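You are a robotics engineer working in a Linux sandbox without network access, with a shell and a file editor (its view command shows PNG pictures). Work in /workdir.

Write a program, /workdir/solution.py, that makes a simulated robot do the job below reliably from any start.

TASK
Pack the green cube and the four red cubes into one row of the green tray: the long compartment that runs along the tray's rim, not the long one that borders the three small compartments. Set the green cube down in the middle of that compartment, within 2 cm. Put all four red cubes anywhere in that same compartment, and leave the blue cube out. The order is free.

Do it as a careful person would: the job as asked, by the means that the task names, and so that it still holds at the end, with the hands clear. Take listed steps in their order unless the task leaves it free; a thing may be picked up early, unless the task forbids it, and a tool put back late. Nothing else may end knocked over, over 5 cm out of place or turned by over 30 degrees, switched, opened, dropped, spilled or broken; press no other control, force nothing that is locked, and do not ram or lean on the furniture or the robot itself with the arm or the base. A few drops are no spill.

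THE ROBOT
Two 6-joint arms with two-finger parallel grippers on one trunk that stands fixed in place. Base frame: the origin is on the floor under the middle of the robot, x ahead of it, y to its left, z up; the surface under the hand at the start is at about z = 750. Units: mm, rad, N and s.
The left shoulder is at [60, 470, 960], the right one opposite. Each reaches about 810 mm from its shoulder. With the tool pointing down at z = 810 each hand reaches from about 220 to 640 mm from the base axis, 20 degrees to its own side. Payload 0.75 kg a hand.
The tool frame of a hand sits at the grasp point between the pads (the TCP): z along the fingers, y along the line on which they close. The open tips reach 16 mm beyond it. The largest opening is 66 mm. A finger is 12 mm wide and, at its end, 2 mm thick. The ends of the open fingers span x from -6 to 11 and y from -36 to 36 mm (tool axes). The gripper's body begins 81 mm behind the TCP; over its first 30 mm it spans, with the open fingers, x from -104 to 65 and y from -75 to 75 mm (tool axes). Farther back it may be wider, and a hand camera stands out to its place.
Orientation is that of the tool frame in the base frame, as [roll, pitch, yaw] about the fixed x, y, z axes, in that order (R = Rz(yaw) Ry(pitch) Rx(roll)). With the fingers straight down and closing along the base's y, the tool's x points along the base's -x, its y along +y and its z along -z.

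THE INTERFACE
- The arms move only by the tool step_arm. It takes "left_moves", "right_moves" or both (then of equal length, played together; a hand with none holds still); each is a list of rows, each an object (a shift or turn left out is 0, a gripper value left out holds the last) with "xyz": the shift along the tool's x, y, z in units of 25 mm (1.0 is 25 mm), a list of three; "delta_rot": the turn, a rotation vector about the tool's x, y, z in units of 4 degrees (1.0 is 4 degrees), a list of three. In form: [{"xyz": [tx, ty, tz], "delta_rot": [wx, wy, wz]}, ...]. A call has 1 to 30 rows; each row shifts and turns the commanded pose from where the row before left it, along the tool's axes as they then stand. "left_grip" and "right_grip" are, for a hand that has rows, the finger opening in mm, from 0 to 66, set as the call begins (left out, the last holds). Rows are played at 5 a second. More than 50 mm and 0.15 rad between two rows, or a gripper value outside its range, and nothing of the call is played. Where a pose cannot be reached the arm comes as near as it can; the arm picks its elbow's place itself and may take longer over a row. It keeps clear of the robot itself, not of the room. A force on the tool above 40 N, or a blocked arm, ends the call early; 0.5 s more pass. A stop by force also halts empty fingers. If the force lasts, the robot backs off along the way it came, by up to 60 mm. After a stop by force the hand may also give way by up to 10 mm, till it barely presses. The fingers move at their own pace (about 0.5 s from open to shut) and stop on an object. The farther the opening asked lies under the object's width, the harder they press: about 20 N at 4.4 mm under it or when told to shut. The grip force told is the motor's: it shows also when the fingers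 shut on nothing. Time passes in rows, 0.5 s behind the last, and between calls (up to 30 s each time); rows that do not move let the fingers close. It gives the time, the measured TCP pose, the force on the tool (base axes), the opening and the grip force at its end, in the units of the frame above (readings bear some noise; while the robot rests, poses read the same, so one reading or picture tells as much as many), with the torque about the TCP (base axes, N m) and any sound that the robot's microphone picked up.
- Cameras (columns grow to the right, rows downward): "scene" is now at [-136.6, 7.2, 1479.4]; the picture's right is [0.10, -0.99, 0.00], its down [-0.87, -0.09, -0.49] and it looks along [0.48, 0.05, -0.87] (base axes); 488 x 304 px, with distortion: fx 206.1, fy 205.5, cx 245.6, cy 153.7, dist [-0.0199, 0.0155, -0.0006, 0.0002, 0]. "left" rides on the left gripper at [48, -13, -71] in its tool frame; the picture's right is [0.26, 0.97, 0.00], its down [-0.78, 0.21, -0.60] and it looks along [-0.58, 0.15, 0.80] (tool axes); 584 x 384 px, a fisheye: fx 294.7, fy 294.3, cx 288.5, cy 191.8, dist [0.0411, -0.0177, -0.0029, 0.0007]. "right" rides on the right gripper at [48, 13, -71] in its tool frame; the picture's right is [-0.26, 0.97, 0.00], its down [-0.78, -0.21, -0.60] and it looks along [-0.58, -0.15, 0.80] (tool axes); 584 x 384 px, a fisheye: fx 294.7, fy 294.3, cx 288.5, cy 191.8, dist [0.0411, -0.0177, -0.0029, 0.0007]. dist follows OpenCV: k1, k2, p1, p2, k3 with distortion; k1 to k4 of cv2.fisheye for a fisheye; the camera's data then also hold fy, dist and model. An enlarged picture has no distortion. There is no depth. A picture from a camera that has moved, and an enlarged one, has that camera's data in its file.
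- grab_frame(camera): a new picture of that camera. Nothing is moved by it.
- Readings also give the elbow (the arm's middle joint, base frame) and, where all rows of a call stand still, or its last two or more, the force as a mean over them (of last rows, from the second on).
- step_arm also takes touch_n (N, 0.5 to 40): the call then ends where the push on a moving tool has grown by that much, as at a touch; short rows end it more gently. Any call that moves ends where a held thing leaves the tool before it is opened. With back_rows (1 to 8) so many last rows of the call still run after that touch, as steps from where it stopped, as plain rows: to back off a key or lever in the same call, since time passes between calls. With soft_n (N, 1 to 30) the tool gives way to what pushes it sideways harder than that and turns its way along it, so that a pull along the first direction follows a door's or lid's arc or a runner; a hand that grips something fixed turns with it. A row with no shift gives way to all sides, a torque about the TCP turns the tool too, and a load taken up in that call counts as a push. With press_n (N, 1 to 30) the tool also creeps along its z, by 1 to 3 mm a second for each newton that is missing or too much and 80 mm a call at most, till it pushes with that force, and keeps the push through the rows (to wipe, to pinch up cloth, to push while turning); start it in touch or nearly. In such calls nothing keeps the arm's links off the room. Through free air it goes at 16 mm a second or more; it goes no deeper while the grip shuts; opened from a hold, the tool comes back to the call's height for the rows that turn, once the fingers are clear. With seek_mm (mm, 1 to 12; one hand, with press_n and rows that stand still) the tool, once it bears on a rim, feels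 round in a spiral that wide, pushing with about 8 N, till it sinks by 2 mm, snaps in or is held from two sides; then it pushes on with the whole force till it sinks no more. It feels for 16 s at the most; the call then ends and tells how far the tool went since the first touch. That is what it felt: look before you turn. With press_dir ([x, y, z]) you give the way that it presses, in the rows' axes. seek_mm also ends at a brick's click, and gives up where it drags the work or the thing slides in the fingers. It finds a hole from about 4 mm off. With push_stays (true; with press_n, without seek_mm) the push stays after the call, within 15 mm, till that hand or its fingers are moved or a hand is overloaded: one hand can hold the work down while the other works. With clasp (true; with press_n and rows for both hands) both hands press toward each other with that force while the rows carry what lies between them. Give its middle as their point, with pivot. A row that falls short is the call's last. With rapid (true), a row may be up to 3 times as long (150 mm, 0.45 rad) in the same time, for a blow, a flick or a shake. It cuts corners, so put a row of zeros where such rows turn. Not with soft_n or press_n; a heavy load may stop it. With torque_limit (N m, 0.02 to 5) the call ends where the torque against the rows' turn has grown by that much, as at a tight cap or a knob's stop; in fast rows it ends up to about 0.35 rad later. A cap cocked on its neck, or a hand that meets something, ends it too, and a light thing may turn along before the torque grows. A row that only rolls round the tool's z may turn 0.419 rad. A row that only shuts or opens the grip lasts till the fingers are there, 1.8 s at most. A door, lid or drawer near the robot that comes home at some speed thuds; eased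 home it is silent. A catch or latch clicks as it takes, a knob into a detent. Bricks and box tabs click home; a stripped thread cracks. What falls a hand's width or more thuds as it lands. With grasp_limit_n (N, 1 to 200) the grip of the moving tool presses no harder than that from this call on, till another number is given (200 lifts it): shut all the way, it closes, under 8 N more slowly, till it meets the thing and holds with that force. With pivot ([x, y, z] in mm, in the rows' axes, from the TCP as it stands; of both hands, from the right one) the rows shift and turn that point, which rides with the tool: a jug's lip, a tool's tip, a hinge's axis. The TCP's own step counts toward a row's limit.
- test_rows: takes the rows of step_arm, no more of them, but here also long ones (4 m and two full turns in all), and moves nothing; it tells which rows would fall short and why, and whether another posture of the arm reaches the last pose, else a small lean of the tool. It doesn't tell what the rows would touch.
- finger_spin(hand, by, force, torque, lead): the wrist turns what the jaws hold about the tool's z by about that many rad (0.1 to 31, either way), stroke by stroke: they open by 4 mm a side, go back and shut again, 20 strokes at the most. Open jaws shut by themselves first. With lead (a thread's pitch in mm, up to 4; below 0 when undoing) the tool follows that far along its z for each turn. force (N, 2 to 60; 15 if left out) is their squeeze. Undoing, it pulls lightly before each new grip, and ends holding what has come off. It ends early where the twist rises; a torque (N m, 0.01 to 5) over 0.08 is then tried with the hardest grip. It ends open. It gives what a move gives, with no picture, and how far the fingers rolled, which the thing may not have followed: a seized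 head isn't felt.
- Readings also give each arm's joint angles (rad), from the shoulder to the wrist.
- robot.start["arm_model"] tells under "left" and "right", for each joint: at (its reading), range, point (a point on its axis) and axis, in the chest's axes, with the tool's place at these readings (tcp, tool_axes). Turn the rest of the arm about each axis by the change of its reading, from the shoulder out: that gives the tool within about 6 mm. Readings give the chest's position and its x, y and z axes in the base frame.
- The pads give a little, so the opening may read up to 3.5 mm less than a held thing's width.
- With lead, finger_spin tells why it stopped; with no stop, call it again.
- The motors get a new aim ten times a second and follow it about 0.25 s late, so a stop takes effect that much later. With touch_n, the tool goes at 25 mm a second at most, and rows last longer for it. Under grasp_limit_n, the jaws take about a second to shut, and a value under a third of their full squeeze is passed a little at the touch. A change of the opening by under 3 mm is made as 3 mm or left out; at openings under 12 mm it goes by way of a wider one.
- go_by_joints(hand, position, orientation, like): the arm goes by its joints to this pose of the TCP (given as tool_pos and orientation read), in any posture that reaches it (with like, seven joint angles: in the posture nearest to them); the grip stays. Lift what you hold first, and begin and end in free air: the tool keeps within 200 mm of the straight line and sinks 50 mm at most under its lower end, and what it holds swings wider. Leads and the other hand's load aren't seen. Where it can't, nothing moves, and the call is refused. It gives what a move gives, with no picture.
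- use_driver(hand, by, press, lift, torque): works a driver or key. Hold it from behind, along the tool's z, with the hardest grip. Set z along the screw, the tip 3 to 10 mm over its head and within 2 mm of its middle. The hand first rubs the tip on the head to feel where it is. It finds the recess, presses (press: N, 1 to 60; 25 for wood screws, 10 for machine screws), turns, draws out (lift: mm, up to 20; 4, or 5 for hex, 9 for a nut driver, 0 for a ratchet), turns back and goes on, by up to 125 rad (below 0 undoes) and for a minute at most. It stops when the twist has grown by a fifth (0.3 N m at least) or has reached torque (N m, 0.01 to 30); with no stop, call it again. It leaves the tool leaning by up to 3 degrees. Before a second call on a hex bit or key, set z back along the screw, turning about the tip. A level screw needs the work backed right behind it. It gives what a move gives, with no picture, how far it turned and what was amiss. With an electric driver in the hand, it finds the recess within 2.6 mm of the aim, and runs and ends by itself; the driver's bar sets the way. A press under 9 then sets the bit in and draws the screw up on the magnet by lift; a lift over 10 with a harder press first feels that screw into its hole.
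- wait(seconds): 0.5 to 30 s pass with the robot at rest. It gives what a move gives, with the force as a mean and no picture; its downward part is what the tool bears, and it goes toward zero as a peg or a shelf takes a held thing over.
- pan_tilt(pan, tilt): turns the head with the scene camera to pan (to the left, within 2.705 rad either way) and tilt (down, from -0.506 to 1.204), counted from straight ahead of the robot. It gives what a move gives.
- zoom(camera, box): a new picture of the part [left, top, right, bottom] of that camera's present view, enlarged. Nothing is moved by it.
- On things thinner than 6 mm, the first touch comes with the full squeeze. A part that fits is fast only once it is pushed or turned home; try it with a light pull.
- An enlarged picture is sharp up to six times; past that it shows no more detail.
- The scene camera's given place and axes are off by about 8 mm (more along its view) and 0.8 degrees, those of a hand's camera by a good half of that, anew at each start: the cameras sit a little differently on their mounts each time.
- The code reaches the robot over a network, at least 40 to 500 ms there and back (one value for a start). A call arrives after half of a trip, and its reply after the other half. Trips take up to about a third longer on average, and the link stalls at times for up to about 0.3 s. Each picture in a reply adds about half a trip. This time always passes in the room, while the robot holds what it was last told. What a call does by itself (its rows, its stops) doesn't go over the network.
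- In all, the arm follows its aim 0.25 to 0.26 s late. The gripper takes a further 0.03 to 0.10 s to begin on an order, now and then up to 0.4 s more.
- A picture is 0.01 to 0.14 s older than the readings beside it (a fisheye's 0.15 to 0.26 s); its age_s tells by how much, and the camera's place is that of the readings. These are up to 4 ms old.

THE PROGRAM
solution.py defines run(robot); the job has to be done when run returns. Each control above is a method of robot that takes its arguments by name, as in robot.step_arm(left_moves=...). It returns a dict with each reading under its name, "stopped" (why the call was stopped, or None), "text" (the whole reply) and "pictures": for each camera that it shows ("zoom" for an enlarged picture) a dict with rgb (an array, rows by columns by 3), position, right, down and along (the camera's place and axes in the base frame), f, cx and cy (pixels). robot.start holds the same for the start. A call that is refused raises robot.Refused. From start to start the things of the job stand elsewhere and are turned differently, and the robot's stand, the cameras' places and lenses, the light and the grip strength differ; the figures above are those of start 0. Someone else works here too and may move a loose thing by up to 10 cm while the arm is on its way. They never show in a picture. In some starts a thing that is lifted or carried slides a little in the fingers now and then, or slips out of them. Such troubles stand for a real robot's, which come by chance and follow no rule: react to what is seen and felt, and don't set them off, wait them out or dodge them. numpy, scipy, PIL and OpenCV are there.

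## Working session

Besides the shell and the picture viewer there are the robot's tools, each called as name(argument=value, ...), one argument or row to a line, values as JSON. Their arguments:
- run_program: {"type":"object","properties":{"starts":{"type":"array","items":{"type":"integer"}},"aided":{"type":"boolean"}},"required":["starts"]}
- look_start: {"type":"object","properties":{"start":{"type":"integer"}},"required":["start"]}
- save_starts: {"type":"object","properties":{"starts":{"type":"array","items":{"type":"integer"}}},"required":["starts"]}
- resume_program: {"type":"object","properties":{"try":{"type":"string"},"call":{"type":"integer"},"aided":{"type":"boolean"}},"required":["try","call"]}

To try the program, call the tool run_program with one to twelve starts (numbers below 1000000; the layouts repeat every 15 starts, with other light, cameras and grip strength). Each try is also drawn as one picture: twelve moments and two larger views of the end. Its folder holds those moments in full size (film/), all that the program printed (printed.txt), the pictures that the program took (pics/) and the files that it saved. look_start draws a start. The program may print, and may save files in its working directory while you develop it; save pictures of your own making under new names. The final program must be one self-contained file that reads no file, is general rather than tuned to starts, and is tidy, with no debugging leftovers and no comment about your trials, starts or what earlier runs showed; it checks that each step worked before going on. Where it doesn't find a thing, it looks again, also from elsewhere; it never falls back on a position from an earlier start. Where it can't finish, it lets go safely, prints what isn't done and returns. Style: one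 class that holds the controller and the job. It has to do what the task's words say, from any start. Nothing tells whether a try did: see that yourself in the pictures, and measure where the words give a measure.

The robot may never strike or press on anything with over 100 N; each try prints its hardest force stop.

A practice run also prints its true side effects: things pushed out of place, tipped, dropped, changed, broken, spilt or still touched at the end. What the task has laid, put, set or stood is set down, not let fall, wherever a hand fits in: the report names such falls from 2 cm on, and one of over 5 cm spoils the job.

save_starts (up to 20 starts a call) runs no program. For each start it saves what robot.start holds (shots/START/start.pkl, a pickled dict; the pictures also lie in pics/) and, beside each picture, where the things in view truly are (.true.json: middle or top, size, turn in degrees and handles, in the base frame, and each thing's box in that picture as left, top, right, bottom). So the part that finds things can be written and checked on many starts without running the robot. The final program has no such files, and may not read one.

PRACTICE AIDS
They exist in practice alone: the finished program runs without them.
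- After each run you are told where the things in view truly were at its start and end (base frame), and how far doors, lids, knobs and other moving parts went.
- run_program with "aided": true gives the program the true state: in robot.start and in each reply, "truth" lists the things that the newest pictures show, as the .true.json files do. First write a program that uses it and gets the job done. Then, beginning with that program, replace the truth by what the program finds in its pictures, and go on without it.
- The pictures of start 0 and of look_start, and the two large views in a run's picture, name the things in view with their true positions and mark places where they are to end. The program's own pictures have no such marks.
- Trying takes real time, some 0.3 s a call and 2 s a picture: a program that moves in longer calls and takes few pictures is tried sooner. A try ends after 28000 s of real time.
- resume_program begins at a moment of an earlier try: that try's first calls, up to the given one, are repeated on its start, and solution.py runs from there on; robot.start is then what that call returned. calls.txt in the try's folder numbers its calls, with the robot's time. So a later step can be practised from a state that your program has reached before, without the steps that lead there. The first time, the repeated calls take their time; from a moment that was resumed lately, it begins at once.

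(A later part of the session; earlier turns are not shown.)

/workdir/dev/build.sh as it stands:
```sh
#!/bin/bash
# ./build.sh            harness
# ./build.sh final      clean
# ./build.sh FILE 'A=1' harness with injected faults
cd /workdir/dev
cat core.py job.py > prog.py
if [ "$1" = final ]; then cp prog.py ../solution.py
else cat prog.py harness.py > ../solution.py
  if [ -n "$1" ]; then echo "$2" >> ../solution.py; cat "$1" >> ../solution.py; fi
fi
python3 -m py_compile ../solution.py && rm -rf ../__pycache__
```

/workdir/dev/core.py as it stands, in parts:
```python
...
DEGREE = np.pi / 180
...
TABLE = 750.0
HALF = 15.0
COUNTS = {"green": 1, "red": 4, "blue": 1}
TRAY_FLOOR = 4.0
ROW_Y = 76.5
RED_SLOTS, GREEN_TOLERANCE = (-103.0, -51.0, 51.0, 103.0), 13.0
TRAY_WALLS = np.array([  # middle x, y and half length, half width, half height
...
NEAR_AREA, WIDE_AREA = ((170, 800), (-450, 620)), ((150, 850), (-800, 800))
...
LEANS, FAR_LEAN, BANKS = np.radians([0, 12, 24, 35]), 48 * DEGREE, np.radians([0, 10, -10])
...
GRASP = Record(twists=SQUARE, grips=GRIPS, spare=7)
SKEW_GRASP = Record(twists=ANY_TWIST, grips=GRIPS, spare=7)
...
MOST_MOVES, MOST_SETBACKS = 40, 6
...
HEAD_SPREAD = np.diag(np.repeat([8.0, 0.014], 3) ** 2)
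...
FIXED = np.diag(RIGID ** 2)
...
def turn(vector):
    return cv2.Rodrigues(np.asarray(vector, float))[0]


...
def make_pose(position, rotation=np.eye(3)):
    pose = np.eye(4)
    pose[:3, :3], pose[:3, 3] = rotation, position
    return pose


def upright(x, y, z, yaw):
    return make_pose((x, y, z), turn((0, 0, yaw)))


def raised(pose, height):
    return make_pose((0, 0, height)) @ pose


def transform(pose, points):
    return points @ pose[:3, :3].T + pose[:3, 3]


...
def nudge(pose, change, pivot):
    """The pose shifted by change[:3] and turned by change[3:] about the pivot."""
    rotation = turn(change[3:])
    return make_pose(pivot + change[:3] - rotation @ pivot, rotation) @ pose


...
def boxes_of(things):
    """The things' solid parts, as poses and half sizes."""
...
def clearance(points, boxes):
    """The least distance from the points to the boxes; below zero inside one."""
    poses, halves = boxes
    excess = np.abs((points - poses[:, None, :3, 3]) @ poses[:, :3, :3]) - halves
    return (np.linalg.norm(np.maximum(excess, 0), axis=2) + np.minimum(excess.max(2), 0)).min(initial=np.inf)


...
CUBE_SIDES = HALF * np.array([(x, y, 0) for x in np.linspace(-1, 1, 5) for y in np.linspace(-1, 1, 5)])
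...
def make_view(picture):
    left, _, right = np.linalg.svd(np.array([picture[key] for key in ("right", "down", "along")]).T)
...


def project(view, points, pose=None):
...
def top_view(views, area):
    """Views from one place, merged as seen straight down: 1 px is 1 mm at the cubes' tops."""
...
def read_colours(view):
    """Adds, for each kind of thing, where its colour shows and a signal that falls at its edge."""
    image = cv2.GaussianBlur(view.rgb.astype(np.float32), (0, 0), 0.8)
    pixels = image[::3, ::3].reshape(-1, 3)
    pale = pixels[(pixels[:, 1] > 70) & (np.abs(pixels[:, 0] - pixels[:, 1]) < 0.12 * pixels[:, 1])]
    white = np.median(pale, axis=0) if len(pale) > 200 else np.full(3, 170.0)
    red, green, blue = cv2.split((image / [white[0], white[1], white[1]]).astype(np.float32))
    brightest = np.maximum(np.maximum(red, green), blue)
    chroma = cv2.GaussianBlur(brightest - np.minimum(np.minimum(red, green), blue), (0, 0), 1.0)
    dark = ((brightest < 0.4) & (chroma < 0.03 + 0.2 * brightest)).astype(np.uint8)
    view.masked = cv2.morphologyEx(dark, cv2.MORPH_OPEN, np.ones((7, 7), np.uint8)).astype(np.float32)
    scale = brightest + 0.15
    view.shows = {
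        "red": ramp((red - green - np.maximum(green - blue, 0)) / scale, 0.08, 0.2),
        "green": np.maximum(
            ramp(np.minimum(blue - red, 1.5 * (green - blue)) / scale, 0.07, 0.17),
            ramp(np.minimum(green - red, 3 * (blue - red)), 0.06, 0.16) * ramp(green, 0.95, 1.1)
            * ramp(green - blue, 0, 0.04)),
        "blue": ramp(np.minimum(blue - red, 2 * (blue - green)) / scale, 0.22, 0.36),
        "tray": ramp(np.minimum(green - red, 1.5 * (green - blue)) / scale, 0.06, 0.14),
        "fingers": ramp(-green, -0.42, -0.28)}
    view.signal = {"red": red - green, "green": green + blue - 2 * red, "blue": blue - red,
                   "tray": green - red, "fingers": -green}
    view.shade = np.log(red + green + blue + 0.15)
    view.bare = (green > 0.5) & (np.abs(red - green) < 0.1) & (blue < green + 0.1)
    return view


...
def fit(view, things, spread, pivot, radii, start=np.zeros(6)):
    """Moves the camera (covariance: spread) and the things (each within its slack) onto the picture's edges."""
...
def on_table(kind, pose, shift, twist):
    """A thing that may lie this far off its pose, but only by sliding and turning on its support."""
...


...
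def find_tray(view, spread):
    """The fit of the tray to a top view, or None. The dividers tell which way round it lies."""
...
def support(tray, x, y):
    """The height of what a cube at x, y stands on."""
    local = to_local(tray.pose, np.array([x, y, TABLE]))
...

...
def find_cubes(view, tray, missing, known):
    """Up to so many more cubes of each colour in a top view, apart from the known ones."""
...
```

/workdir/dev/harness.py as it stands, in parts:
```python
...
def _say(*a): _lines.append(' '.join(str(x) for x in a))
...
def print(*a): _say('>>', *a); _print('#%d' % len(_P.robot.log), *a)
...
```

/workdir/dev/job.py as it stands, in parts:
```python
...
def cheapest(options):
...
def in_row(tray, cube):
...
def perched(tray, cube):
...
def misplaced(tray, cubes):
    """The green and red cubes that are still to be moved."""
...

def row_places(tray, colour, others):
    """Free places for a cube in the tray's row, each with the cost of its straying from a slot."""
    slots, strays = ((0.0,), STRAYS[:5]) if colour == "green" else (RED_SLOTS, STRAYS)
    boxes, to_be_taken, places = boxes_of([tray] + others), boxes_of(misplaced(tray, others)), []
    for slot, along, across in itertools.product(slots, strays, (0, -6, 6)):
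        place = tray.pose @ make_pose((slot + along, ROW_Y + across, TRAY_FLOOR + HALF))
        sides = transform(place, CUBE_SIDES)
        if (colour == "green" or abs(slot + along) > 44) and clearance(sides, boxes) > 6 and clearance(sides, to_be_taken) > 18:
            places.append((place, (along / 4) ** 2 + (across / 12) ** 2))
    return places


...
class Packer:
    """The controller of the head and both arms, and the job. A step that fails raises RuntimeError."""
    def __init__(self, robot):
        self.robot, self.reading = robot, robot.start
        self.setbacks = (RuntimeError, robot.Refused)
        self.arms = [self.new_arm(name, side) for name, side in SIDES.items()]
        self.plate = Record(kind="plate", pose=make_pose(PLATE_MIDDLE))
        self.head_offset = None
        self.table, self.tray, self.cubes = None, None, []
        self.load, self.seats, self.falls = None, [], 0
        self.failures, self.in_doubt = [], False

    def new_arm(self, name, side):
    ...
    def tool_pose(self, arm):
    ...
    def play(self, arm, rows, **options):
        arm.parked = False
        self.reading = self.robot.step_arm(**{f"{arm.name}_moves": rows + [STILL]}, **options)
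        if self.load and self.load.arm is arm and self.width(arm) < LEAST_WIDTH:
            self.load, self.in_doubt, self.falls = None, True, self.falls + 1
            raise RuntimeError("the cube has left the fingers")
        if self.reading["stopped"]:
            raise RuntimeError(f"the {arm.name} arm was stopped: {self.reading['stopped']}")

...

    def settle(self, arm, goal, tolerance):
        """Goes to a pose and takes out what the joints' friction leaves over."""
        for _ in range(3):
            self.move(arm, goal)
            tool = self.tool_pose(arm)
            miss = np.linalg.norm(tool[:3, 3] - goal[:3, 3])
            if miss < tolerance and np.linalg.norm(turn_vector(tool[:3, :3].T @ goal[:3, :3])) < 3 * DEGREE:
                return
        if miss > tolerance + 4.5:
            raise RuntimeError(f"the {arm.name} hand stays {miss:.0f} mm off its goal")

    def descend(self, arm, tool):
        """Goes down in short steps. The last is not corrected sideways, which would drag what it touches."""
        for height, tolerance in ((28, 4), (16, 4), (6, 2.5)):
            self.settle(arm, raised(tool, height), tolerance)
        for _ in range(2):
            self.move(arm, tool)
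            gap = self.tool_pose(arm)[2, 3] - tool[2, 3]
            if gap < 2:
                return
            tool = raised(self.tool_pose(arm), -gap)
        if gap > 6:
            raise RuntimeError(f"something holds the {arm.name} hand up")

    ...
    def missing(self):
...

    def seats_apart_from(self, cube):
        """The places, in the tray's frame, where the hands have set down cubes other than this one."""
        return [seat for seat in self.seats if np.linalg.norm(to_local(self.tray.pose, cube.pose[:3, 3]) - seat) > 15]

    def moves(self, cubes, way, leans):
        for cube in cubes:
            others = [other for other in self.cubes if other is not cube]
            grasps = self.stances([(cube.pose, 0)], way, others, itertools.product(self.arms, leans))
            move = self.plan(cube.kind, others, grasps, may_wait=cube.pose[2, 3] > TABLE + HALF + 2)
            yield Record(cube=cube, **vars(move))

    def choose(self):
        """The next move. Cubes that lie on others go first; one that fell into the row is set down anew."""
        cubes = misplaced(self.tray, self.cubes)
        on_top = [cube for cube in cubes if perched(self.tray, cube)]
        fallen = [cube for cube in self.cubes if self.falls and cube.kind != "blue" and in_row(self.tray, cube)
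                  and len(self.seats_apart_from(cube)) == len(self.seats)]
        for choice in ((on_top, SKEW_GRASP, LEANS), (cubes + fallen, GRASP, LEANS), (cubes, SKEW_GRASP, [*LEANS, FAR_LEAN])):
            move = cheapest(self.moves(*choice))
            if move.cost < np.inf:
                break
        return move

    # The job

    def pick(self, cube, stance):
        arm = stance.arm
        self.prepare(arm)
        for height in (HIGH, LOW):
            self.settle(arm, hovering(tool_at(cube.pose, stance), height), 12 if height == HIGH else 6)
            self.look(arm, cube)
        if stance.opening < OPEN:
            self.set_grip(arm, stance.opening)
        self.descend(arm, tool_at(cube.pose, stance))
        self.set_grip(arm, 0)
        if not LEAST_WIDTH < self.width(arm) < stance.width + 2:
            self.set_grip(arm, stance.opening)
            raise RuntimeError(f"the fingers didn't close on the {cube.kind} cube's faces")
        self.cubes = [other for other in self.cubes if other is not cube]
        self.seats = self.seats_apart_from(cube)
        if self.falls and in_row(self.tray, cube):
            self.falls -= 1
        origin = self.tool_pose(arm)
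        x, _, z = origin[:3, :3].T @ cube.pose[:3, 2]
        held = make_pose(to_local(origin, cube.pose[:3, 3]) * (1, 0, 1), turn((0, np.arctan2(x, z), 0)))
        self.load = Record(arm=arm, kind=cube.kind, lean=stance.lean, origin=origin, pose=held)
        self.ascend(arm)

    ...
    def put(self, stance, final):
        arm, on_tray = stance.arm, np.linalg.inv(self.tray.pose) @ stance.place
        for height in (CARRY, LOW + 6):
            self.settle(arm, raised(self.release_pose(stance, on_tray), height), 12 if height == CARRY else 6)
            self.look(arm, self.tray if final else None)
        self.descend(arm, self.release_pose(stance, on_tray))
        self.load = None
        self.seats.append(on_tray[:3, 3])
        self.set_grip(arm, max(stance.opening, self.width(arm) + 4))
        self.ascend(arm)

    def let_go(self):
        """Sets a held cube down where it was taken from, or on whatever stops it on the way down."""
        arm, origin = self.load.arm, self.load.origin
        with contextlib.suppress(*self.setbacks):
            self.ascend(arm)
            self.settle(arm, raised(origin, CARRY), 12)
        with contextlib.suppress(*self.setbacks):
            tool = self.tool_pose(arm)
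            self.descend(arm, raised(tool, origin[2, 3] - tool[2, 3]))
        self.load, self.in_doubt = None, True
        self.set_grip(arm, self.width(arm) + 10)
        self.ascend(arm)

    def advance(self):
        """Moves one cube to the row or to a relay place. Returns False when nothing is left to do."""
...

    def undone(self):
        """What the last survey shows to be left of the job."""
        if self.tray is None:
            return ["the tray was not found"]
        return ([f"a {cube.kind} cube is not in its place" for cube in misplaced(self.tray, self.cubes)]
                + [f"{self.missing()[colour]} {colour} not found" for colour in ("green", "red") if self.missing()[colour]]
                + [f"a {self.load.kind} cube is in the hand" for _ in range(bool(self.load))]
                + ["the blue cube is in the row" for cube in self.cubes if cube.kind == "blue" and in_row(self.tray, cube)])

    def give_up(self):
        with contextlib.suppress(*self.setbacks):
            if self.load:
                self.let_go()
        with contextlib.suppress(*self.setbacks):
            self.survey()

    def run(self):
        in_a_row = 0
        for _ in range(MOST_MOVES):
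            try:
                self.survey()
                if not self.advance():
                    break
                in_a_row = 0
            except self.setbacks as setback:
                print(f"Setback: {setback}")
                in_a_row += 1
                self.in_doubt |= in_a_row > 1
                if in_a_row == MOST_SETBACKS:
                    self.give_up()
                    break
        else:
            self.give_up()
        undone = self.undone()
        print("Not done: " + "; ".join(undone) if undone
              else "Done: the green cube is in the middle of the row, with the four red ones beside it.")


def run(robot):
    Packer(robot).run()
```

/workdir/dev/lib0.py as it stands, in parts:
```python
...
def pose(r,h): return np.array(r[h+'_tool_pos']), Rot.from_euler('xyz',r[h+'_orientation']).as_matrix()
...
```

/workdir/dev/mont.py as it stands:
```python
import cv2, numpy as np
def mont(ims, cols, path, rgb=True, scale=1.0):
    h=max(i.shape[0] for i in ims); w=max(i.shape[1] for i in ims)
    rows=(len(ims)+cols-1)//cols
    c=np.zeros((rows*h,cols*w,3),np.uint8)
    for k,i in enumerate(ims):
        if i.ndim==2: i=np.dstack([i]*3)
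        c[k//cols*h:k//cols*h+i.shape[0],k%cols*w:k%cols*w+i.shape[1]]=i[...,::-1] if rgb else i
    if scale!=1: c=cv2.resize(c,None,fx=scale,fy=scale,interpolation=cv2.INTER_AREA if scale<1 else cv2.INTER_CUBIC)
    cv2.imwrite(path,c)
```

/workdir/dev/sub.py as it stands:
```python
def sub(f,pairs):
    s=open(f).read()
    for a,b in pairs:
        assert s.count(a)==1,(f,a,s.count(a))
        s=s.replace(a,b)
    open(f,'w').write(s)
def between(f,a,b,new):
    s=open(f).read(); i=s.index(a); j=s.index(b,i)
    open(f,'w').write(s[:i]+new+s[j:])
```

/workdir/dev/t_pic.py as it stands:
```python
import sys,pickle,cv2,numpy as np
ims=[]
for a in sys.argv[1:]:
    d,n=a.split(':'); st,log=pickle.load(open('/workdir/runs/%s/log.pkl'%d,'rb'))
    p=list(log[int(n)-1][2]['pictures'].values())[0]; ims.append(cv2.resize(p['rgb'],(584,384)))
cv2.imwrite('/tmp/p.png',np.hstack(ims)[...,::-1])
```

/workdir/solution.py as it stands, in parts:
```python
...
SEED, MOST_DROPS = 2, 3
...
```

View /tmp/p.png

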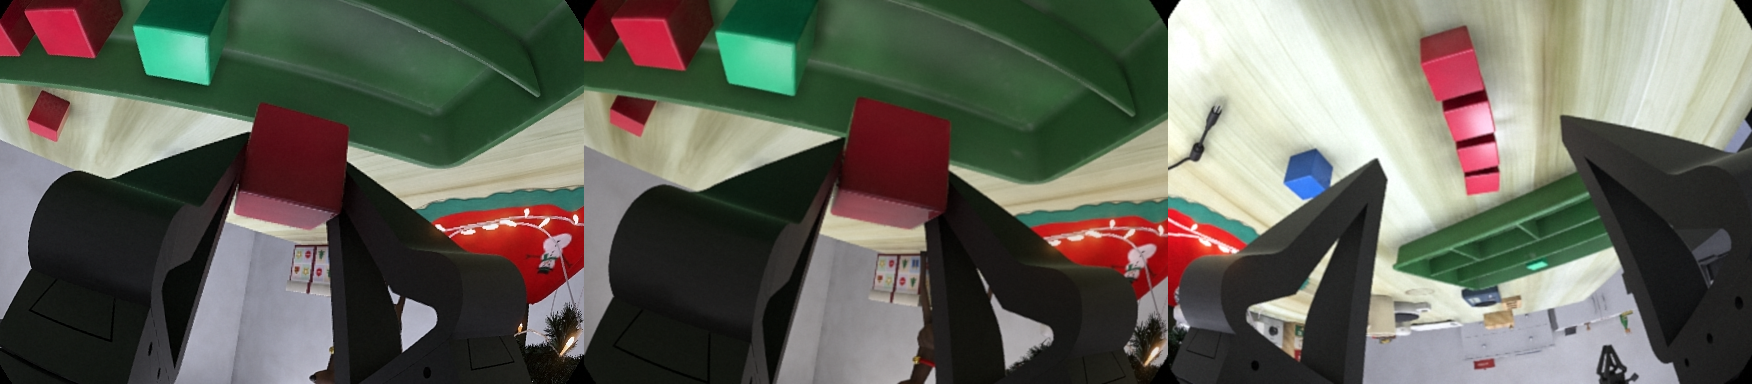

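```bash
cd /workdir/dev && grep -h 'SURVEY\|fit#.*tray' ../runs/008_start25/trace.txt | cut -c1-170 | head -24; python3 - <<'E'
import pickle
st,log=pickle.load(open('/workdir/runs/008_start25/log.pkl','rb'))
print([ (i+1,l[0]) for i,l in enumerate(log[:14])])
E
python3 t_pic.py 008_start25:9 008_start25:10 008_start25:11
```

```text
SURVEY#13 t=15 tray [483.8 182.8] 24.2 g[292.5 -79. ] r[511.  -65.8] r[ 511.2 -104.8] r[512.8 -27.4] r[ 514.4 -143.7] b[631.3 -74.3]
      fit#18 tray [-8.4  5.4  2.3] [-1.1  0.8 -1.3] t36/36 g42/42 r42/42 r27/36 r19/19 r29/34 b22/42
      fit#20 tray [-0.4  1.  -0.8] [-0.1 -0.1  0. ] t20/20 g42/42 r42/42 r28/34 r6/6 r29/34 b24/35
      fit#33 tray [-0.   6.1  2.3] [-0.3  0.2 -0.8] t90/90 r0/0 r0/0 r10/12 r0/0 b29/42
      fit#36 tray [-1.   0.2 -0.2] [-0.  -0.2  0.1] t87/88 r0/2 r0/0 r11/11 r0/0 b42/42
SURVEY#52 t=77 tray [483.8 182.8] 24.2 gT[-0.6 77.9] r[511.  -65.8] r[512.8 -27.4] r[ 511.2 -104.8] r[ 514.4 -143.7] b[631.3 -74.3]
      fit#56 tray [-3.7 -0.7 -3.3] [-1.8  0.8  0.1] t94/98 g18/18 r10/10 r20/20 r11/11 r31/31 b0/28
      fit#58 tray [-0.1  0.6  0.6] [-0.   0.   0.1] t83/88 g17/17 r9/9 r18/18 r14/14 r30/30 b0/21
      fit#70 tray [-3.9 -3.6  7.1] [-0.3  0.4 -0.4] t76/84 g0/0 r0/0 r0/0 r0/0 b0/0
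      fit#73 tray [ 0.2  2.9 -1.8] [ 0.1 -0.3  0.4] t48/48 g0/0 r0/0 r0/0 r0/0 b0/0
SURVEY#91 t=138 tray [483.8 182.8] 24.2 gT[-0.6 77.9] r[511.  -65.9] r[512.8 -27.4] r[ 511.2 -104.8] r[304.1   3.2] b[631.3 -74.3]
      fit#97 tray [ 1.8 -0.  -0.1] [-0.1  0.1  0.3] t40/40 g0/0 r0/0 r25/28 r2/2 r42/42 b2/9
      fit#99 tray [ 1.   0.3 -0.7] [-0.  -0.   0.3] t17/17 g0/0 r0/0 r17/18 r5/5 r42/42 b0/0
      fit#110 tray [-0.8 -0.2  0.2] [-0.2 -0.1  0.4] t81/82 g41/42 r14/14 r19/19 r29/29 b3/29
      fit#113 tray [0.1 0.3 0.5] [0.  0.1 0.1] t76/77 g41/42 r14/14 r14/14 r28/28 b6/35
SURVEY#129 t=195 tray [483.8 182.8] 24.2 gT[-0.6 77.9] r[511.  -65.8] r[512.8 -27.4] r[ 511.2 -104.8] rT[-103.5   76. ] b[631.3 -74.3]
      fit#134 tray [ 0.5  0.3 -0.8] [ 0.1 -0.2  0. ] t108/112 g19/19 r12/12 r22/22 r32/32 r12/12 b4/42
      fit#136 tray [ 0.6 -0.  -0.4] [-0.  -0.1 -0. ] t78/85 g17/17 r12/12 r22/22 r34/34 r14/14 b1/39
      fit#147 tray [-1.6 -0.4  2.6] [-0.6  0.3 -0.5] t74/83 g0/0 r0/0 r0/0 r0/0 b0/0
      fit#150 tray [ 0.2  1.  -1.6] [ 0.  -0.2  0.4] t47/47 g0/0 r0/0 r0/0 r0/0 b0/0
SURVEY#170 t=258 tray [483.8 182.8] 24.2 gT[-0.6 77.9] r[511.  -65.8] r[512.8 -27.4] rT[-103.5   76. ] r[303.3   1.5] b[631.3 -74.3]
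      fit#176 tray [ 1.3  0.1 -0.1] [-0.   0.1  0. ] t40/40 g0/0 r3/3 r28/30 r0/0 r42/42 b5/15
      fit#178 tray [ 0.7 -0.1 -0.3] [ 0.1 -0.   0.2] t17/17 g0/0 r5/5 r15/15 r0/0 r42/42 b0/0
      fit#191 tray [-0.8  0.7  1.3] [-0.1 -0.2 -0. ] t64/64 g41/42 r0/0 r0/0 r16/16 b4/19
[(1, 'step_arm'), (2, 'step_arm'), (3, 'step_arm'), (4, 'step_arm'), (5, 'step_arm'), (6, 'step_arm'), (7, 'pan_tilt'), (8, 'wait'), (9, 'grab_frame'), (10, 'zoom'), (11, 'zoom'), (12, 'zoom'), (13, 'zoom'), (14, 'step_arm')]
```

View /tmp/p.png

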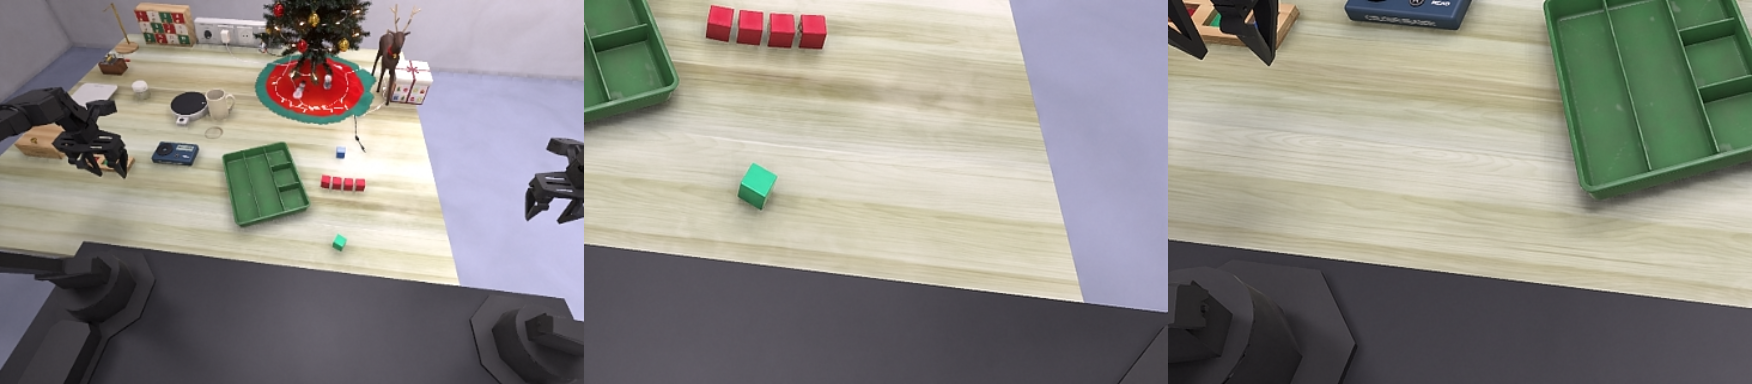

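```bash
cd /workdir/dev && ls ../shots | tr '\n' ' '; ls ../runs/008_start25; cat t_survey.py; cat lib0.py | head -40; python3 t_pic.py 008_start25:12 008_start25:13
```

```text
0 1 10 11 12 13 14 2 3 4 5 6 7 8 9 calls.txt
film
film.png
log.pkl
pics
printed.txt
solution.py
trace.txt
from core import *
import pickle,glob,time,sys,json
from mont import mont
np.set_printoptions(suppress=True, precision=2, linewidth=160)
def truth(n):
    th={}
    for c in ['scene','left','right']:
        for t in json.load(open(f'../shots/{n%15}/pics/000_{c}.true.json'))['things']:
            if t['name'] in('cube','compartment tray'): th[tuple(t['centre'])]=t
    return list(th.values())
def draw(view,things,cam=None):
    im=np.clip(view.rgb,0,255).astype(np.uint8).copy()
    cam=view.pose if cam is None else cam
    e=visible_edges(view,cam,things,[t.pose for t in things],cam[:3,3]); o,f,s=measure_edges(view,e,3)
    for q,k,oo,ff,ss in zip(e.pixels,e.kinds,o,f,s):
        if np.abs(q).max()<3000: cv2.circle(im,tuple(np.round(q).astype(int)),1,(90,90,255) if not ss else ((255,255,0) if k==CONTOUR else (0,255,255)) if ff and abs(oo)<1.6 else (255,0,255),-1)
    return im
def survey(L):
    views=[make_view(l['pic']) for l in L if l['tag']=='tile']
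    v=top_view(views,NEAR_AREA)
    r=find_tray(v,np.diag(np.r_[[8]*3,[.014]*3]**2))
    for w in views: w.pose=nudge(w.pose,r.camera,v.pose[:3,3])
    v=top_view(views,NEAR_AREA); r2=find_tray(v,FIXED)
    tray=on_table('tray',r2.poses[0],.7,.004)
    cubes=find_cubes(v,tray,COUNTS,[])
    return v,r,r2,tray,cubes
if __name__=='__main__':
    ims=[]
    for d in sorted(glob.glob('../runs/005_*/log.pkl')):
        st,L=pickle.load(open(d,'rb')); n=int(d.split('start')[1].split('/')[0]); t0=time.time()
        v,r,r2,tray,cubes=survey(L)
        T=truth(n); tt=[t for t in T if t['name']!='cube'][0]; Tt=upright(*tt['centre'][:2],750,tt['yaw']*DEGREE)
        print(n,'%.1fs'%(time.time()-t0),r.camera[:3],r.camera[3:]/DEGREE,r2.share,r2.seen,r2.ridges,'tray err',tray.pose[:2,3]-Tt[:2,3],wrap(heading(tray.pose)-heading(Tt))/DEGREE)
        D=Tt@np.linalg.inv(tray.pose); out=[]
        for c in cubes:
            p=D@c.pose; t=min([t for t in T if t['name']=='cube'],key=lambda t:np.linalg.norm(p[:3,3]-t['centre']))
            out.append('%s %s %.0f'%(c.kind[0],np.round(p[:2,3]-t['centre'][:2],1),((heading(p)/DEGREE-t['yaw'])+45)%90-45))
        print('    ',out)
        ims.append(draw(v,[tray]+cubes)[60:,100:900])
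    mont(ims[:6],3,'../pics/t.png',scale=.8)
import numpy as np, cv2, pickle, glob
from scipy.spatial.transform import Rotation as Rot
np.set_printoptions(suppress=True, precision=2, linewidth=160)
def pose(r,h): return np.array(r[h+'_tool_pos']), Rot.from_euler('xyz',r[h+'_orientation']).as_matrix()
def axes(p):
    A=np.array([p['right'],p['down'],p['along']]); u,_,v=np.linalg.svd(A); return u@v
def proj(p,Xc):
    X=np.atleast_2d(Xc)
    m=p.get('model')
    if m=='fisheye':
        r=np.hypot(X[:,0],X[:,1])+1e-9; t=np.arctan2(r,X[:,2]); k=p['dist']
        td=t*(1+k[0]*t**2+k[1]*t**4+k[2]*t**6+k[3]*t**8)
        x,y=X[:,0]*td/r,X[:,1]*td/r
    else:
        x,y=X[:,0]/X[:,2],X[:,1]/X[:,2]
        if m:
            k1,k2,p1,p2,k3=p['dist']; r2=x*x+y*y; d=1+k1*r2+k2*r2**2+k3*r2**3
            x,y=x*d+2*p1*x*y+p2*(r2+2*x*x),y*d+p1*(r2+2*y*y)+2*p2*x*y
    return np.c_[p['f']*x+p['cx'],p.get('fy',p['f'])*y+p['cy']]
```

View /tmp/p.png

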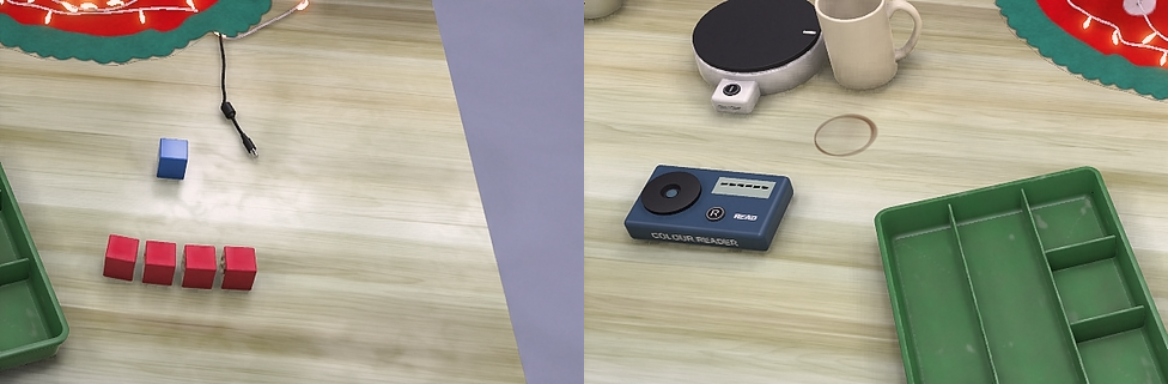

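```bash
cd /workdir/dev && cat > t_survey2.py <<'E'
from core import *
import core
import pickle,glob,time,sys,json
np.set_printoptions(suppress=True, precision=2, linewidth=160)
def truth(n):
    th={}
    for c in ['scene','left','right']:
        for t in json.load(open(f'../shots/{n%15}/pics/000_{c}.true.json'))['things']:
            if t['name'] in('cube','compartment tray'): th[tuple(t['centre'])]=t
    return list(th.values())
def first_views(d):
    import os
    c='/tmp/fv_%s.pkl'%d.split('/')[-1]
    if not os.path.exists(c):
        st,L=pickle.load(open(d+'/log.pkl','rb'))
        pickle.dump([l[2]['pictures']['zoom'] for l in L if l[0]=='zoom'][:4],open(c,'wb'))
    return [make_view(p) for p in pickle.load(open(c,'rb'))]
def survey(views):
    v=top_view(views,NEAR_AREA)
    r=find_tray(v,HEAD_SPREAD)
    for w in views: w.pose=nudge(w.pose,r.camera,v.pose[:3,3])
    v=top_view(views,NEAR_AREA); r2=find_tray(v,FIXED)
    tray=on_table('tray',r2.poses[0],.7,.004)
    return v,r2,tray,find_cubes(v,tray,COUNTS,[])
if __name__=='__main__':
    for d in sorted(sum([glob.glob('../runs/'+a) for a in sys.argv[1:]],[])):
        n=int(d.split('start')[1])
        v,r2,tray,cubes=survey(first_views(d))
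        T=truth(n); tt=[t for t in T if t['name']!='cube'][0]; Tt=upright(*tt['centre'][:2],750,tt['yaw']*DEGREE)
        D=Tt@np.linalg.inv(tray.pose); out=[]
        f=fit(v,[tray]+cubes,FIXED,v.pose[:3,3],[3])
        for c,s in zip(cubes,f.share[1:]):
            p=D@c.pose; t=min([t for t in T if t['name']=='cube'],key=lambda t:np.linalg.norm(p[:3,3]-t['centre']))
            px=np.round(project(v,c.pose[None,:3,3]+(0,0,15))[0]).astype(int)
            out.append('%s %4.1f %.2f %.2f'%(c.kind[0],np.linalg.norm(p[:2,3]-t['centre'][:2]),s,v.shows[c.kind][px[1]-10:px[1]+10,px[0]-10:px[0]+10].mean()))
        print('%6d'%n,'tray %.2f'%r2.share[0],' | '.join(out))
E
python3 t_survey2.py '007_*' '008_*' '009_*' '019_*'
```

```text
     1 tray 1.00 g  0.9 0.98 1.00 | r  0.7 1.00 1.00 | r  1.0 0.90 1.00 | r  0.9 0.79 1.00 | r  0.8 0.74 1.00 | b  1.2 0.98 0.79
    10 tray 1.00 g  0.3 0.86 1.00 | r  0.7 1.00 1.00 | r  1.1 1.00 1.00 | r  1.2 0.81 1.00 | r  1.2 0.76 1.00 | b  1.3 0.95 1.00
    11 tray 0.98 g  1.3 0.48 1.00 | r  1.7 1.00 1.00 | r  1.3 1.00 1.00 | r  2.0 0.90 1.00 | r  1.2 0.79 1.00 | b  2.1 0.98 1.00
    12 tray 1.00 g  0.4 0.83 1.00 | r  0.6 1.00 1.00 | r  0.2 1.00 1.00 | r  1.1 0.90 1.00 | r  1.1 0.81 1.00 | b  1.3 1.00 1.00
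    13 tray 1.00 g  1.3 0.76 1.00 | r  0.8 1.00 1.00 | r  1.1 0.81 1.00 | r  0.9 0.79 1.00 | r  1.0 0.72 1.00 | b  0.8 0.83 1.00
     3 tray 0.93 g  4.1 0.57 1.00 | r  3.1 1.00 1.00 | r  2.7 1.00 1.00 | r  3.7 1.00 1.00 | r  2.4 0.76 1.00 | b  3.1 1.00 1.00
     4 tray 1.00 g  1.1 0.83 1.00 | r  1.7 1.00 1.00 | r  2.1 1.00 1.00 | r  1.3 1.00 1.00 | r  1.1 0.79 1.00 | b  1.6 1.00 1.00
     5 tray 0.99 g  1.5 0.93 1.00 | r  1.7 1.00 1.00 | r  1.5 1.00 1.00 | r  1.9 0.95 1.00 | r  1.4 0.81 1.00 | b  2.1 1.00 1.00
     6 tray 0.87 g  6.7 0.45 1.00 | r  2.8 0.91 1.00 | r  2.4 0.90 1.00 | r  2.8 0.71 1.00 | r  1.9 0.76 1.00 | b  2.9 0.81 1.00
     7 tray 0.88 g  4.0 0.74 1.00 | r  0.8 1.00 1.00 | r  1.7 0.95 1.00 | r  0.2 1.00 1.00 | r  2.2 0.81 1.00 | b 151.1 1.00 1.00
     8 tray 1.00 g  0.8 0.81 1.00 | r  0.9 1.00 1.00 | r  1.3 0.95 1.00 | r  1.2 0.78 1.00 | r  1.3 0.78 1.00 | b  1.6 0.93 1.00
     9 tray 0.99 g  1.2 1.00 1.00 | r  1.2 1.00 1.00 | r  1.3 0.78 1.00 | r  1.6 0.84 1.00 | r  1.6 0.72 1.00 | b  1.6 0.81 0.91
    15 tray 1.00 g  2.3 0.71 1.00 | r  2.0 1.00 1.00 | r  2.5 1.00 1.00 | r  1.5 1.00 1.00 | r  1.3 0.74 1.00 | b  2.2 0.95 1.00
    16 tray 1.00 g  0.8 1.00 1.00 | r  0.7 1.00 1.00 | r  1.1 0.93 1.00 | r  1.1 0.79 1.00 | r  1.0 0.74 1.00 | b  1.4 0.95 0.77
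    17 tray 1.00 g  2.3 0.67 1.00 | r  2.1 0.90 1.00 | r  2.7 0.86 1.00 | r  2.2 0.75 1.00 | r  2.5 0.75 1.00 | b  2.5 0.76 1.00
    18 tray 0.98 g  4.5 0.81 1.00 | r  4.4 1.00 1.00 | r  3.6 1.00 1.00 | r  3.0 1.00 1.00 | r  2.7 0.76 1.00 | b  3.4 1.00 1.00
    19 tray 0.99 g  1.3 0.83 1.00 | r  1.7 1.00 1.00 | r  2.0 1.00 1.00 | r  1.3 1.00 1.00 | r  1.3 0.74 1.00 | b  1.7 1.00 1.00
    20 tray 0.99 g  2.0 0.95 1.00 | r  1.4 1.00 1.00 | r  1.7 1.00 1.00 | r  2.2 0.90 1.00 | r  1.0 0.83 1.00 | b  2.3 1.00 1.00
    21 tray 0.86 g  6.7 0.86 1.00 | r  2.3 0.81 1.00 | r  2.9 0.85 1.00 | r  3.0 0.71 1.00 | r  2.1 0.76 1.00 | b  3.6 0.83 1.00
    22 tray 0.87 g  3.9 0.62 1.00 | r  0.6 1.00 1.00 | r  0.4 1.00 1.00 | r  1.3 0.90 1.00 | r  1.7 0.79 1.00 | b 150.8 1.00 1.00
    23 tray 1.00 g  1.4 0.76 1.00 | r  1.2 1.00 1.00 | r  1.5 1.00 1.00 | r  1.5 0.81 1.00 | r  1.6 0.74 1.00 | b  1.6 0.98 1.00
    24 tray 0.97 g  1.4 1.00 1.00 | r  1.5 1.00 1.00 | r  1.6 0.79 1.00 | r  2.1 0.81 1.00 | r  2.0 0.71 1.00 | b  2.0 0.79 1.00
    25 tray 1.00 g  0.3 0.86 1.00 | r  0.9 1.00 1.00 | r  0.9 0.79 1.00 | r  0.5 1.00 1.00 | r  0.9 0.74 1.00 | b 25.4 0.48 1.00
    26 tray 1.00 g  1.5 0.45 1.00 | r  1.9 1.00 1.00 | r  2.4 0.93 1.00 | r  1.5 1.00 1.00 | r  1.4 0.79 1.00 | b  2.1 1.00 1.00
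  1003 tray 1.00 g  1.1 0.95 1.00 | r  0.8 1.00 1.00 | r  1.2 0.81 1.00 | r  1.1 0.79 1.00 | r  1.1 0.77 1.00 | b  0.9 0.86 1.00
 10114 tray 1.00 g  1.6 0.74 1.00 | r  1.8 1.00 1.00 | r  2.1 1.00 1.00 | r  1.2 0.71 1.00 | r  1.2 1.00 1.00 | b  1.7 0.95 1.00
 11125 tray 1.00 g  0.4 0.86 1.00 | r  0.6 1.00 1.00 | r  0.9 0.98 1.00 | r  0.9 0.81 1.00 | r  1.0 0.79 1.00 | b  0.9 0.98 1.00
 12137 tray 1.00 g  2.2 0.55 1.00 | r  1.7 0.88 1.00 | r  2.5 0.89 1.00 | r  2.0 0.75 1.00 | r  2.3 0.75 1.00 | b  2.2 0.79 1.00
  2017 tray 0.88 g  3.8 0.90 1.00 | r  0.6 1.00 1.00 | r  1.5 0.90 1.00 | r  0.3 1.00 1.00 | r  1.9 0.81 1.00 | b 151.3 1.00 1.00
  3029 tray 1.00 g  1.0 0.79 1.00 | r  1.0 1.00 1.00 | r  1.5 1.00 1.00 | r  0.9 0.80 1.00 | r  1.0 0.79 1.00 | b  1.4 0.90 1.00
  4041 tray 0.87 g  6.9 0.45 1.00 | r  2.6 0.88 1.00 | r  2.1 0.93 1.00 | r  2.7 0.73 1.00 | r  1.9 0.76 1.00 | b  2.8 0.81 1.00
  5053 tray 1.00 g  0.7 0.93 1.00 | r  0.5 1.00 1.00 | r  0.9 0.86 1.00 | r  0.5 0.77 1.00 | r  0.7 0.74 1.00 | b  0.9 0.86 0.70
  6066 tray 0.87 g  6.7 0.45 1.00 | r  2.6 0.85 1.00 | r  2.0 0.90 1.00 | r  2.6 0.71 1.00 | r  1.8 0.76 1.00 | b  3.1 0.83 1.00
  7078 tray 1.00 g  1.0 0.88 1.00 | r  0.7 1.00 1.00 | r  1.0 0.81 1.00 | r  0.7 0.79 1.00 | r  0.9 0.74 1.00 | b  0.7 0.83 1.00
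  8091 tray 0.87 g  6.2 0.79 1.00 | r  2.5 0.91 1.00 | r  2.0 0.83 1.00 | r  2.5 0.71 1.00 | r  1.6 0.76 1.00 | b  2.8 0.79 1.00
  9102 tray 1.00 g  0.2 0.95 1.00 | r  0.4 1.00 1.00 | r  1.0 0.93 1.00 | r  0.1 0.95 1.00 | r  0.9 0.79 1.00 | b  1.0 1.00 1.00
     1 tray 1.00 g  0.8 0.98 1.00 | r  0.7 1.00 1.00 | r  1.0 0.90 1.00 | r  0.9 0.79 1.00 | r  0.8 0.74 1.00 | b  1.2 0.98 0.79
    13 tray 1.00 g  1.3 0.76 1.00 | r  0.8 1.00 1.00 | r  1.1 0.81 1.00 | r  0.9 0.79 1.00 | r  1.1 0.72 1.00 | b  0.8 0.83 1.00
     2 tray 1.00 g  2.6 0.95 1.00 | r  2.6 0.91 1.00 | r  1.8 0.88 1.00 | r  2.1 0.72 1.00 | r  2.4 0.74 1.00 | b  2.1 0.88 1.00
     6 tray 0.87 g  6.7 0.45 1.00 | r  2.7 0.94 1.00 | r  2.2 0.90 1.00 | r  2.8 0.71 1.00 | r  1.9 0.76 1.00 | b  2.8 0.83 1.00
     8 tray 1.00 g  0.8 0.81 1.00 | r  0.9 1.00 1.00 | r  1.3 0.95 1.00 | r  1.2 0.78 1.00 | r  1.3 0.80 1.00 | b  1.6 0.93 1.00
     9 tray 0.99 g  1.1 1.00 1.00 | r  1.2 1.00 1.00 | r  1.3 0.78 1.00 | r  1.5 0.81 1.00 | r  1.4 0.71 1.00 | b  1.6 0.81 0.90
```

```bash
cd /workdir/dev && cp core.py core_v4.py && cp job.py job_v4.py && python3 - <<'E'
from sub import *
sub('core.py',[("/ scale, 0.22, 0.36)","/ scale, 0.14, 0.26)")])
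E
python3 t_survey2.py '007_*' '008_*' '009_*' | awk -F'|' '{print $1, $NF}'; python3 - <<'E'
import json
for c in ['scene','left','right']:
    print(c,[t['centre'] for t in json.load(open(f'/workdir/shots/7/pics/000_{c}.true.json'))['things'] if t['name']=='cube'])
E
```

```text
     1 tray 1.00 g  0.9 0.98 1.00   b  1.1 1.00 1.00
    10 tray 1.00 g  0.3 0.86 1.00   b  1.3 0.95 1.00
    11 tray 0.98 g  1.3 0.48 1.00   b  2.1 0.98 1.00
    12 tray 1.00 g  0.4 0.83 1.00   b  1.3 1.00 1.00
    13 tray 1.00 g  1.3 0.76 1.00   b  0.8 0.83 1.00
     3 tray 0.93 g  4.1 0.57 1.00   b  3.1 1.00 1.00
     4 tray 1.00 g  1.1 0.83 1.00   b  1.6 1.00 1.00
     5 tray 0.99 g  1.5 0.93 1.00   b  2.1 1.00 1.00
     6 tray 0.87 g  6.7 0.45 1.00   b  2.9 0.86 1.00
     7 tray 0.88 g  4.0 0.74 1.00   b 151.1 1.00 1.00
     8 tray 1.00 g  0.8 0.81 1.00   b  1.6 0.93 1.00
     9 tray 0.99 g  1.2 1.00 1.00   b  1.6 0.81 1.00
    15 tray 1.00 g  2.3 0.71 1.00   b  2.2 0.95 1.00
    16 tray 1.00 g  0.8 1.00 1.00   b  1.3 0.95 1.00
    17 tray 1.00 g  2.3 0.67 1.00   b  2.6 0.81 1.00
    18 tray 0.98 g  4.5 0.81 1.00   b  3.4 1.00 1.00
    19 tray 0.99 g  1.3 0.83 1.00   b  1.7 1.00 1.00
    20 tray 0.99 g  2.0 0.95 1.00   b  2.2 1.00 1.00
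    21 tray 0.86 g  6.7 0.86 1.00   b  4.0 0.88 1.00
    22 tray 0.87 g  3.9 0.62 1.00   b 150.8 1.00 1.00
    23 tray 1.00 g  1.4 0.76 1.00   b  1.6 0.98 1.00
    24 tray 0.97 g  1.4 1.00 1.00   b  2.0 0.81 1.00
    25 tray 1.00 g  0.3 0.86 1.00   b  1.5 1.00 1.00
    26 tray 1.00 g  1.5 0.45 1.00   b  2.1 1.00 1.00
  1003 tray 1.00 g  1.1 0.95 1.00   b  0.9 0.86 1.00
 10114 tray 1.00 g  1.6 0.74 1.00   b  1.7 0.95 1.00
 11125 tray 1.00 g  0.4 0.86 1.00   b  0.9 0.98 1.00
 12137 tray 1.00 g  2.2 0.55 1.00   b  2.2 0.81 1.00
  2017 tray 0.88 g  3.8 0.90 1.00   b 151.3 1.00 1.00
  3029 tray 1.00 g  1.0 0.79 1.00   b  1.4 0.90 1.00
  4041 tray 0.87 g  6.9 0.45 1.00   b  2.8 0.90 1.00
  5053 tray 1.00 g  0.7 0.93 1.00   b  0.9 0.86 1.00
  6066 tray 0.87 g  6.7 0.45 1.00   b  3.3 0.95 1.00
  7078 tray 1.00 g  1.0 0.88 1.00   b  0.7 0.83 1.00
  8091 tray 0.87 g  6.2 0.79 1.00   b  2.9 0.88 1.00
  9102 tray 1.00 g  0.2 0.95 1.00   b  1.0 1.00 1.00
scene [[294.0, -41.0, 765.0], [479.0, 19.0, 765.0], [477.0, -19.0, 765.0], [477.0, -58.0, 765.0], [480.0, -97.0, 765.0]]
left [[294.0, -41.0, 765.0], [479.0, 19.0, 765.0], [477.0, -19.0, 765.0], [477.0, -58.0, 765.0], [480.0, -97.0, 765.0]]
right [[294.0, -41.0, 765.0], [479.0, 19.0, 765.0], [477.0, -19.0, 765.0], [477.0, -58.0, 765.0], [480.0, -97.0, 765.0]]
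```

```bash
cd /workdir/dev && python3 - <<'E'
from sub import *
sub('job.py',[
("""        self.load, self.seats, self.falls = None, [], 0
        self.failures, self.in_doubt = [], False
""","""        self.load, self.failures, self.in_doubt = None, [], False
"""),
("self.load, self.in_doubt, self.falls = None, True, self.falls + 1","self.load, self.in_doubt = None, True"),
("""        self.seats = self.seats_apart_from(cube)
        if self.falls and in_row(self.tray, cube):
            self.falls -= 1
""",""),
("        self.seats.append(on_tray[:3, 3])\n",""),
("self.setbacks = (RuntimeError, robot.Refused)","self.setbacks = (RuntimeError, ValueError, cv2.error, robot.Refused)"),
("""    def settle(self, arm, goal, tolerance):
        \"\"\"Goes to a pose and takes out what the joints' friction leaves over.\"\"\"
        for _ in range(3):
            self.move(arm, goal)
            tool = self.tool_pose(arm)
""","""    def settle(self, arm, goal, tolerance, most_above=np.inf):
        \"\"\"Goes to a pose and takes out what the joints' friction leaves over.\"\"\"
        for _ in range(3):
            self.move(arm, goal)
            tool = self.tool_pose(arm)
            if tool[2, 3] - goal[2, 3] > most_above:
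                raise RuntimeError(f"something holds the {arm.name} hand up")
"""),
("""        for height, tolerance in ((28, 4), (16, 4), (6, 2.5)):
            self.settle(arm, raised(tool, height), tolerance)
""","""        for height, tolerance, most_above in ((28, 4, np.inf), (16, 4, 10), (6, 2.5, 9)):
            self.settle(arm, raised(tool, height), tolerance, most_above)
"""),
("""def row_places(tray, colour, others):""","""def row_place(tray, along, across=0.0):
    return tray.pose @ make_pose((along, ROW_Y + across, TRAY_FLOOR + HALF))


def takes_two_slots(tray, cube):
    return sum(clearance(transform(row_place(tray, slot), CUBE_SIDES), boxes_of([cube])) < ROW_GAP
               for slot in RED_SLOTS) > 1


def row_places(tray, colour, others):"""),
("""        place = tray.pose @ make_pose((slot + along, ROW_Y + across, TRAY_FLOOR + HALF))
        sides = transform(place, CUBE_SIDES)
        if (colour == "green" or abs(slot + along) > 44) and clearance(sides, boxes) > 6 and clearance(sides, to_be_taken) > 18:
""","""        place = row_place(tray, slot + along, across)
        sides = transform(place, CUBE_SIDES)
        free = clearance(sides, boxes) > ROW_GAP and clearance(sides, to_be_taken) > 3 * ROW_GAP
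        if free and (colour == "green" or abs(slot + along) > 44):
"""),
])
between('job.py','    def seats_apart_from','    def moves(self','')
between('job.py','    def choose(self):','    # The job\n','''    def choose(self):
        """The next move. Cubes that lie on others go first; one that takes two slots may be moved to make room."""
        cubes = misplaced(self.tray, self.cubes)
        on_top = [cube for cube in cubes if perched(self.tray, cube)]
        in_the_way = [cube for cube in self.cubes if cubes and cube.kind == "red" and takes_two_slots(self.tray, cube)]
        for choice in ((on_top, SKEW_GRASP, LEANS), (cubes + in_the_way, GRASP, LEANS),
                       (cubes + in_the_way, SKEW_GRASP, [*LEANS, FAR_LEAN])):
            move = cheapest(self.moves(*choice))
            if move.cost < np.inf:
                break
        return move

''')
between('job.py','    def undone(self):','def run(robot):','''    def undone(self):
        """What the last survey shows to be left of the job."""
        if self.tray is None:
            return ["the tray was not found"]
        left = [f"a {cube.kind} cube is not in its place" for cube in misplaced(self.tray, self.cubes)]
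        left += [f"a {colour} cube was not found" for colour in ("green", "red") for _ in range(self.missing()[colour])]
        if any(cube.kind == "blue" and in_row(self.tray, cube) for cube in self.cubes):
            left.append("the blue cube is in the row")
        if self.load:
            left.append(f"a {self.load.kind} cube is in the hand")
        return left

    def work(self):
        """Surveys and moves in turn. Returns False if it has to give up."""
        in_a_row = 0
        for _ in range(MOST_MOVES):
            try:
                self.survey()
                if not self.advance():
                    return True
                in_a_row = 0
            except self.setbacks as setback:
                print(f"Setback: {setback}")
                in_a_row += 1
                self.in_doubt |= in_a_row > 1
                if in_a_row == MOST_SETBACKS:
                    break
        return False

    def run(self):
        if not self.work():
            for last_step in (self.let_go, self.survey) if self.load else (self.survey,):
                with contextlib.suppress(*self.setbacks):
                    last_step()
        undone = self.undone()
        if undone:
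            print("Not done: " + "; ".join(undone))
        else:
            print("Done: the green cube is in the middle of the row, with the four red ones beside it.")


''')
sub('core.py',[("ROW_Y = 76.5\n","ROW_Y, ROW_GAP = 76.5, 6.0\n")])
E
cat sub.py; grep -n 'seats\|falls\|give_up' job.py; awk 'length>120{print FILENAME": "FNR": "length}' core.py job.py
cat > fault_move.py <<'E'

# ---- injected faults: the map is falsified as if a thing had been moved after the survey
_rng = None
_moved = [0]
def _shift(things, small):
    size = _rng.uniform(8, 35) if small else _rng.uniform(35, 100)
    way = _rng.uniform(0, 2 * np.pi)
    change = np.array([size * np.cos(way), size * np.sin(way), 0, 0, 0, _rng.uniform(-1, 1) * (0.15 if things[0].kind == 'tray' else 0.7)])
    return [nudge(t.pose, change, things[0].pose[:3, 3]) for t in things], change
_advance4 = Packer.advance
def _advance_move(p):
    global _rng
    if _rng is None: _rng = np.random.default_rng(int(abs(p.robot.start['left_tool_pos'][0]) * 1000) + SEED)
    todo = misplaced(p.tray, p.cubes)
    if todo and not p.load and _moved[0] < MOST and _rng.random() < 0.5:
        small = _rng.random() < 0.5
        if _rng.random() < 0.6:
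            move = p.choose(); cube = move.cube; true = cube.pose
            for _ in range(30):
                (cube.pose,), change = _shift([cube], small)
                others = [c for c in p.cubes if c is not cube]
                if clearance(transform(cube.pose, CUBE_SIDES), boxes_of(others + [p.tray, p.plate])) > 5 and support(p.tray, *cube.pose[:2, 3]) == TABLE:
                    move = cheapest(p.moves([cube], GRASP, LEANS))
                    if move.cost < 30:
                        _moved[0] += 1; _say('>> FAULT cube', cube.kind, change[:2], '%.0f' % (change[5] / DEGREE))
                        p.choose = lambda: move
                        try: return _advance4(p)
                        finally: del p.choose
                cube.pose = true
        else:
            _pick5 = p.pick
            def pick(cube, stance):
                _pick5(cube, stance)
                things = [p.tray] + [c for c in p.cubes if support(p.tray, *c.pose[:2, 3]) > TABLE]
                poses, change = _shift(things, small)
                _moved[0] += 1; _say('>> FAULT tray', change[:2], '%.0f' % (change[5] / DEGREE))
                for t, pose in zip(things, poses): t.pose = pose
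                move.release.place = nudge(move.release.place, change, pivot)
            move = p.choose(); pivot = p.tray.pose[:3, 3].copy()
            if move.cost < np.inf and move.final:
                p.choose, p.pick = lambda: move, pick
                try: return _advance4(p)
                finally: del p.choose, p.pick
    return _advance4(p)
Packer.advance = _advance_move
E
./build.sh fault_move.py 'SEED, MOST = 1, 5'
```

```text
def sub(f,pairs):
    s=open(f).read()
    for a,b in pairs:
        assert s.count(a)==1,(f,a,s.count(a))
        s=s.replace(a,b)
    open(f,'w').write(s)
def between(f,a,b,new):
    s=open(f).read(); i=s.index(a); j=s.index(b,i)
    open(f,'w').write(s[:i]+new+s[j:])
core.py: 578: 128
job.py: 57: 122
job.py: 69: 122
job.py: 473: 122
job.py: 474: 123
job.py: 552: 122
```

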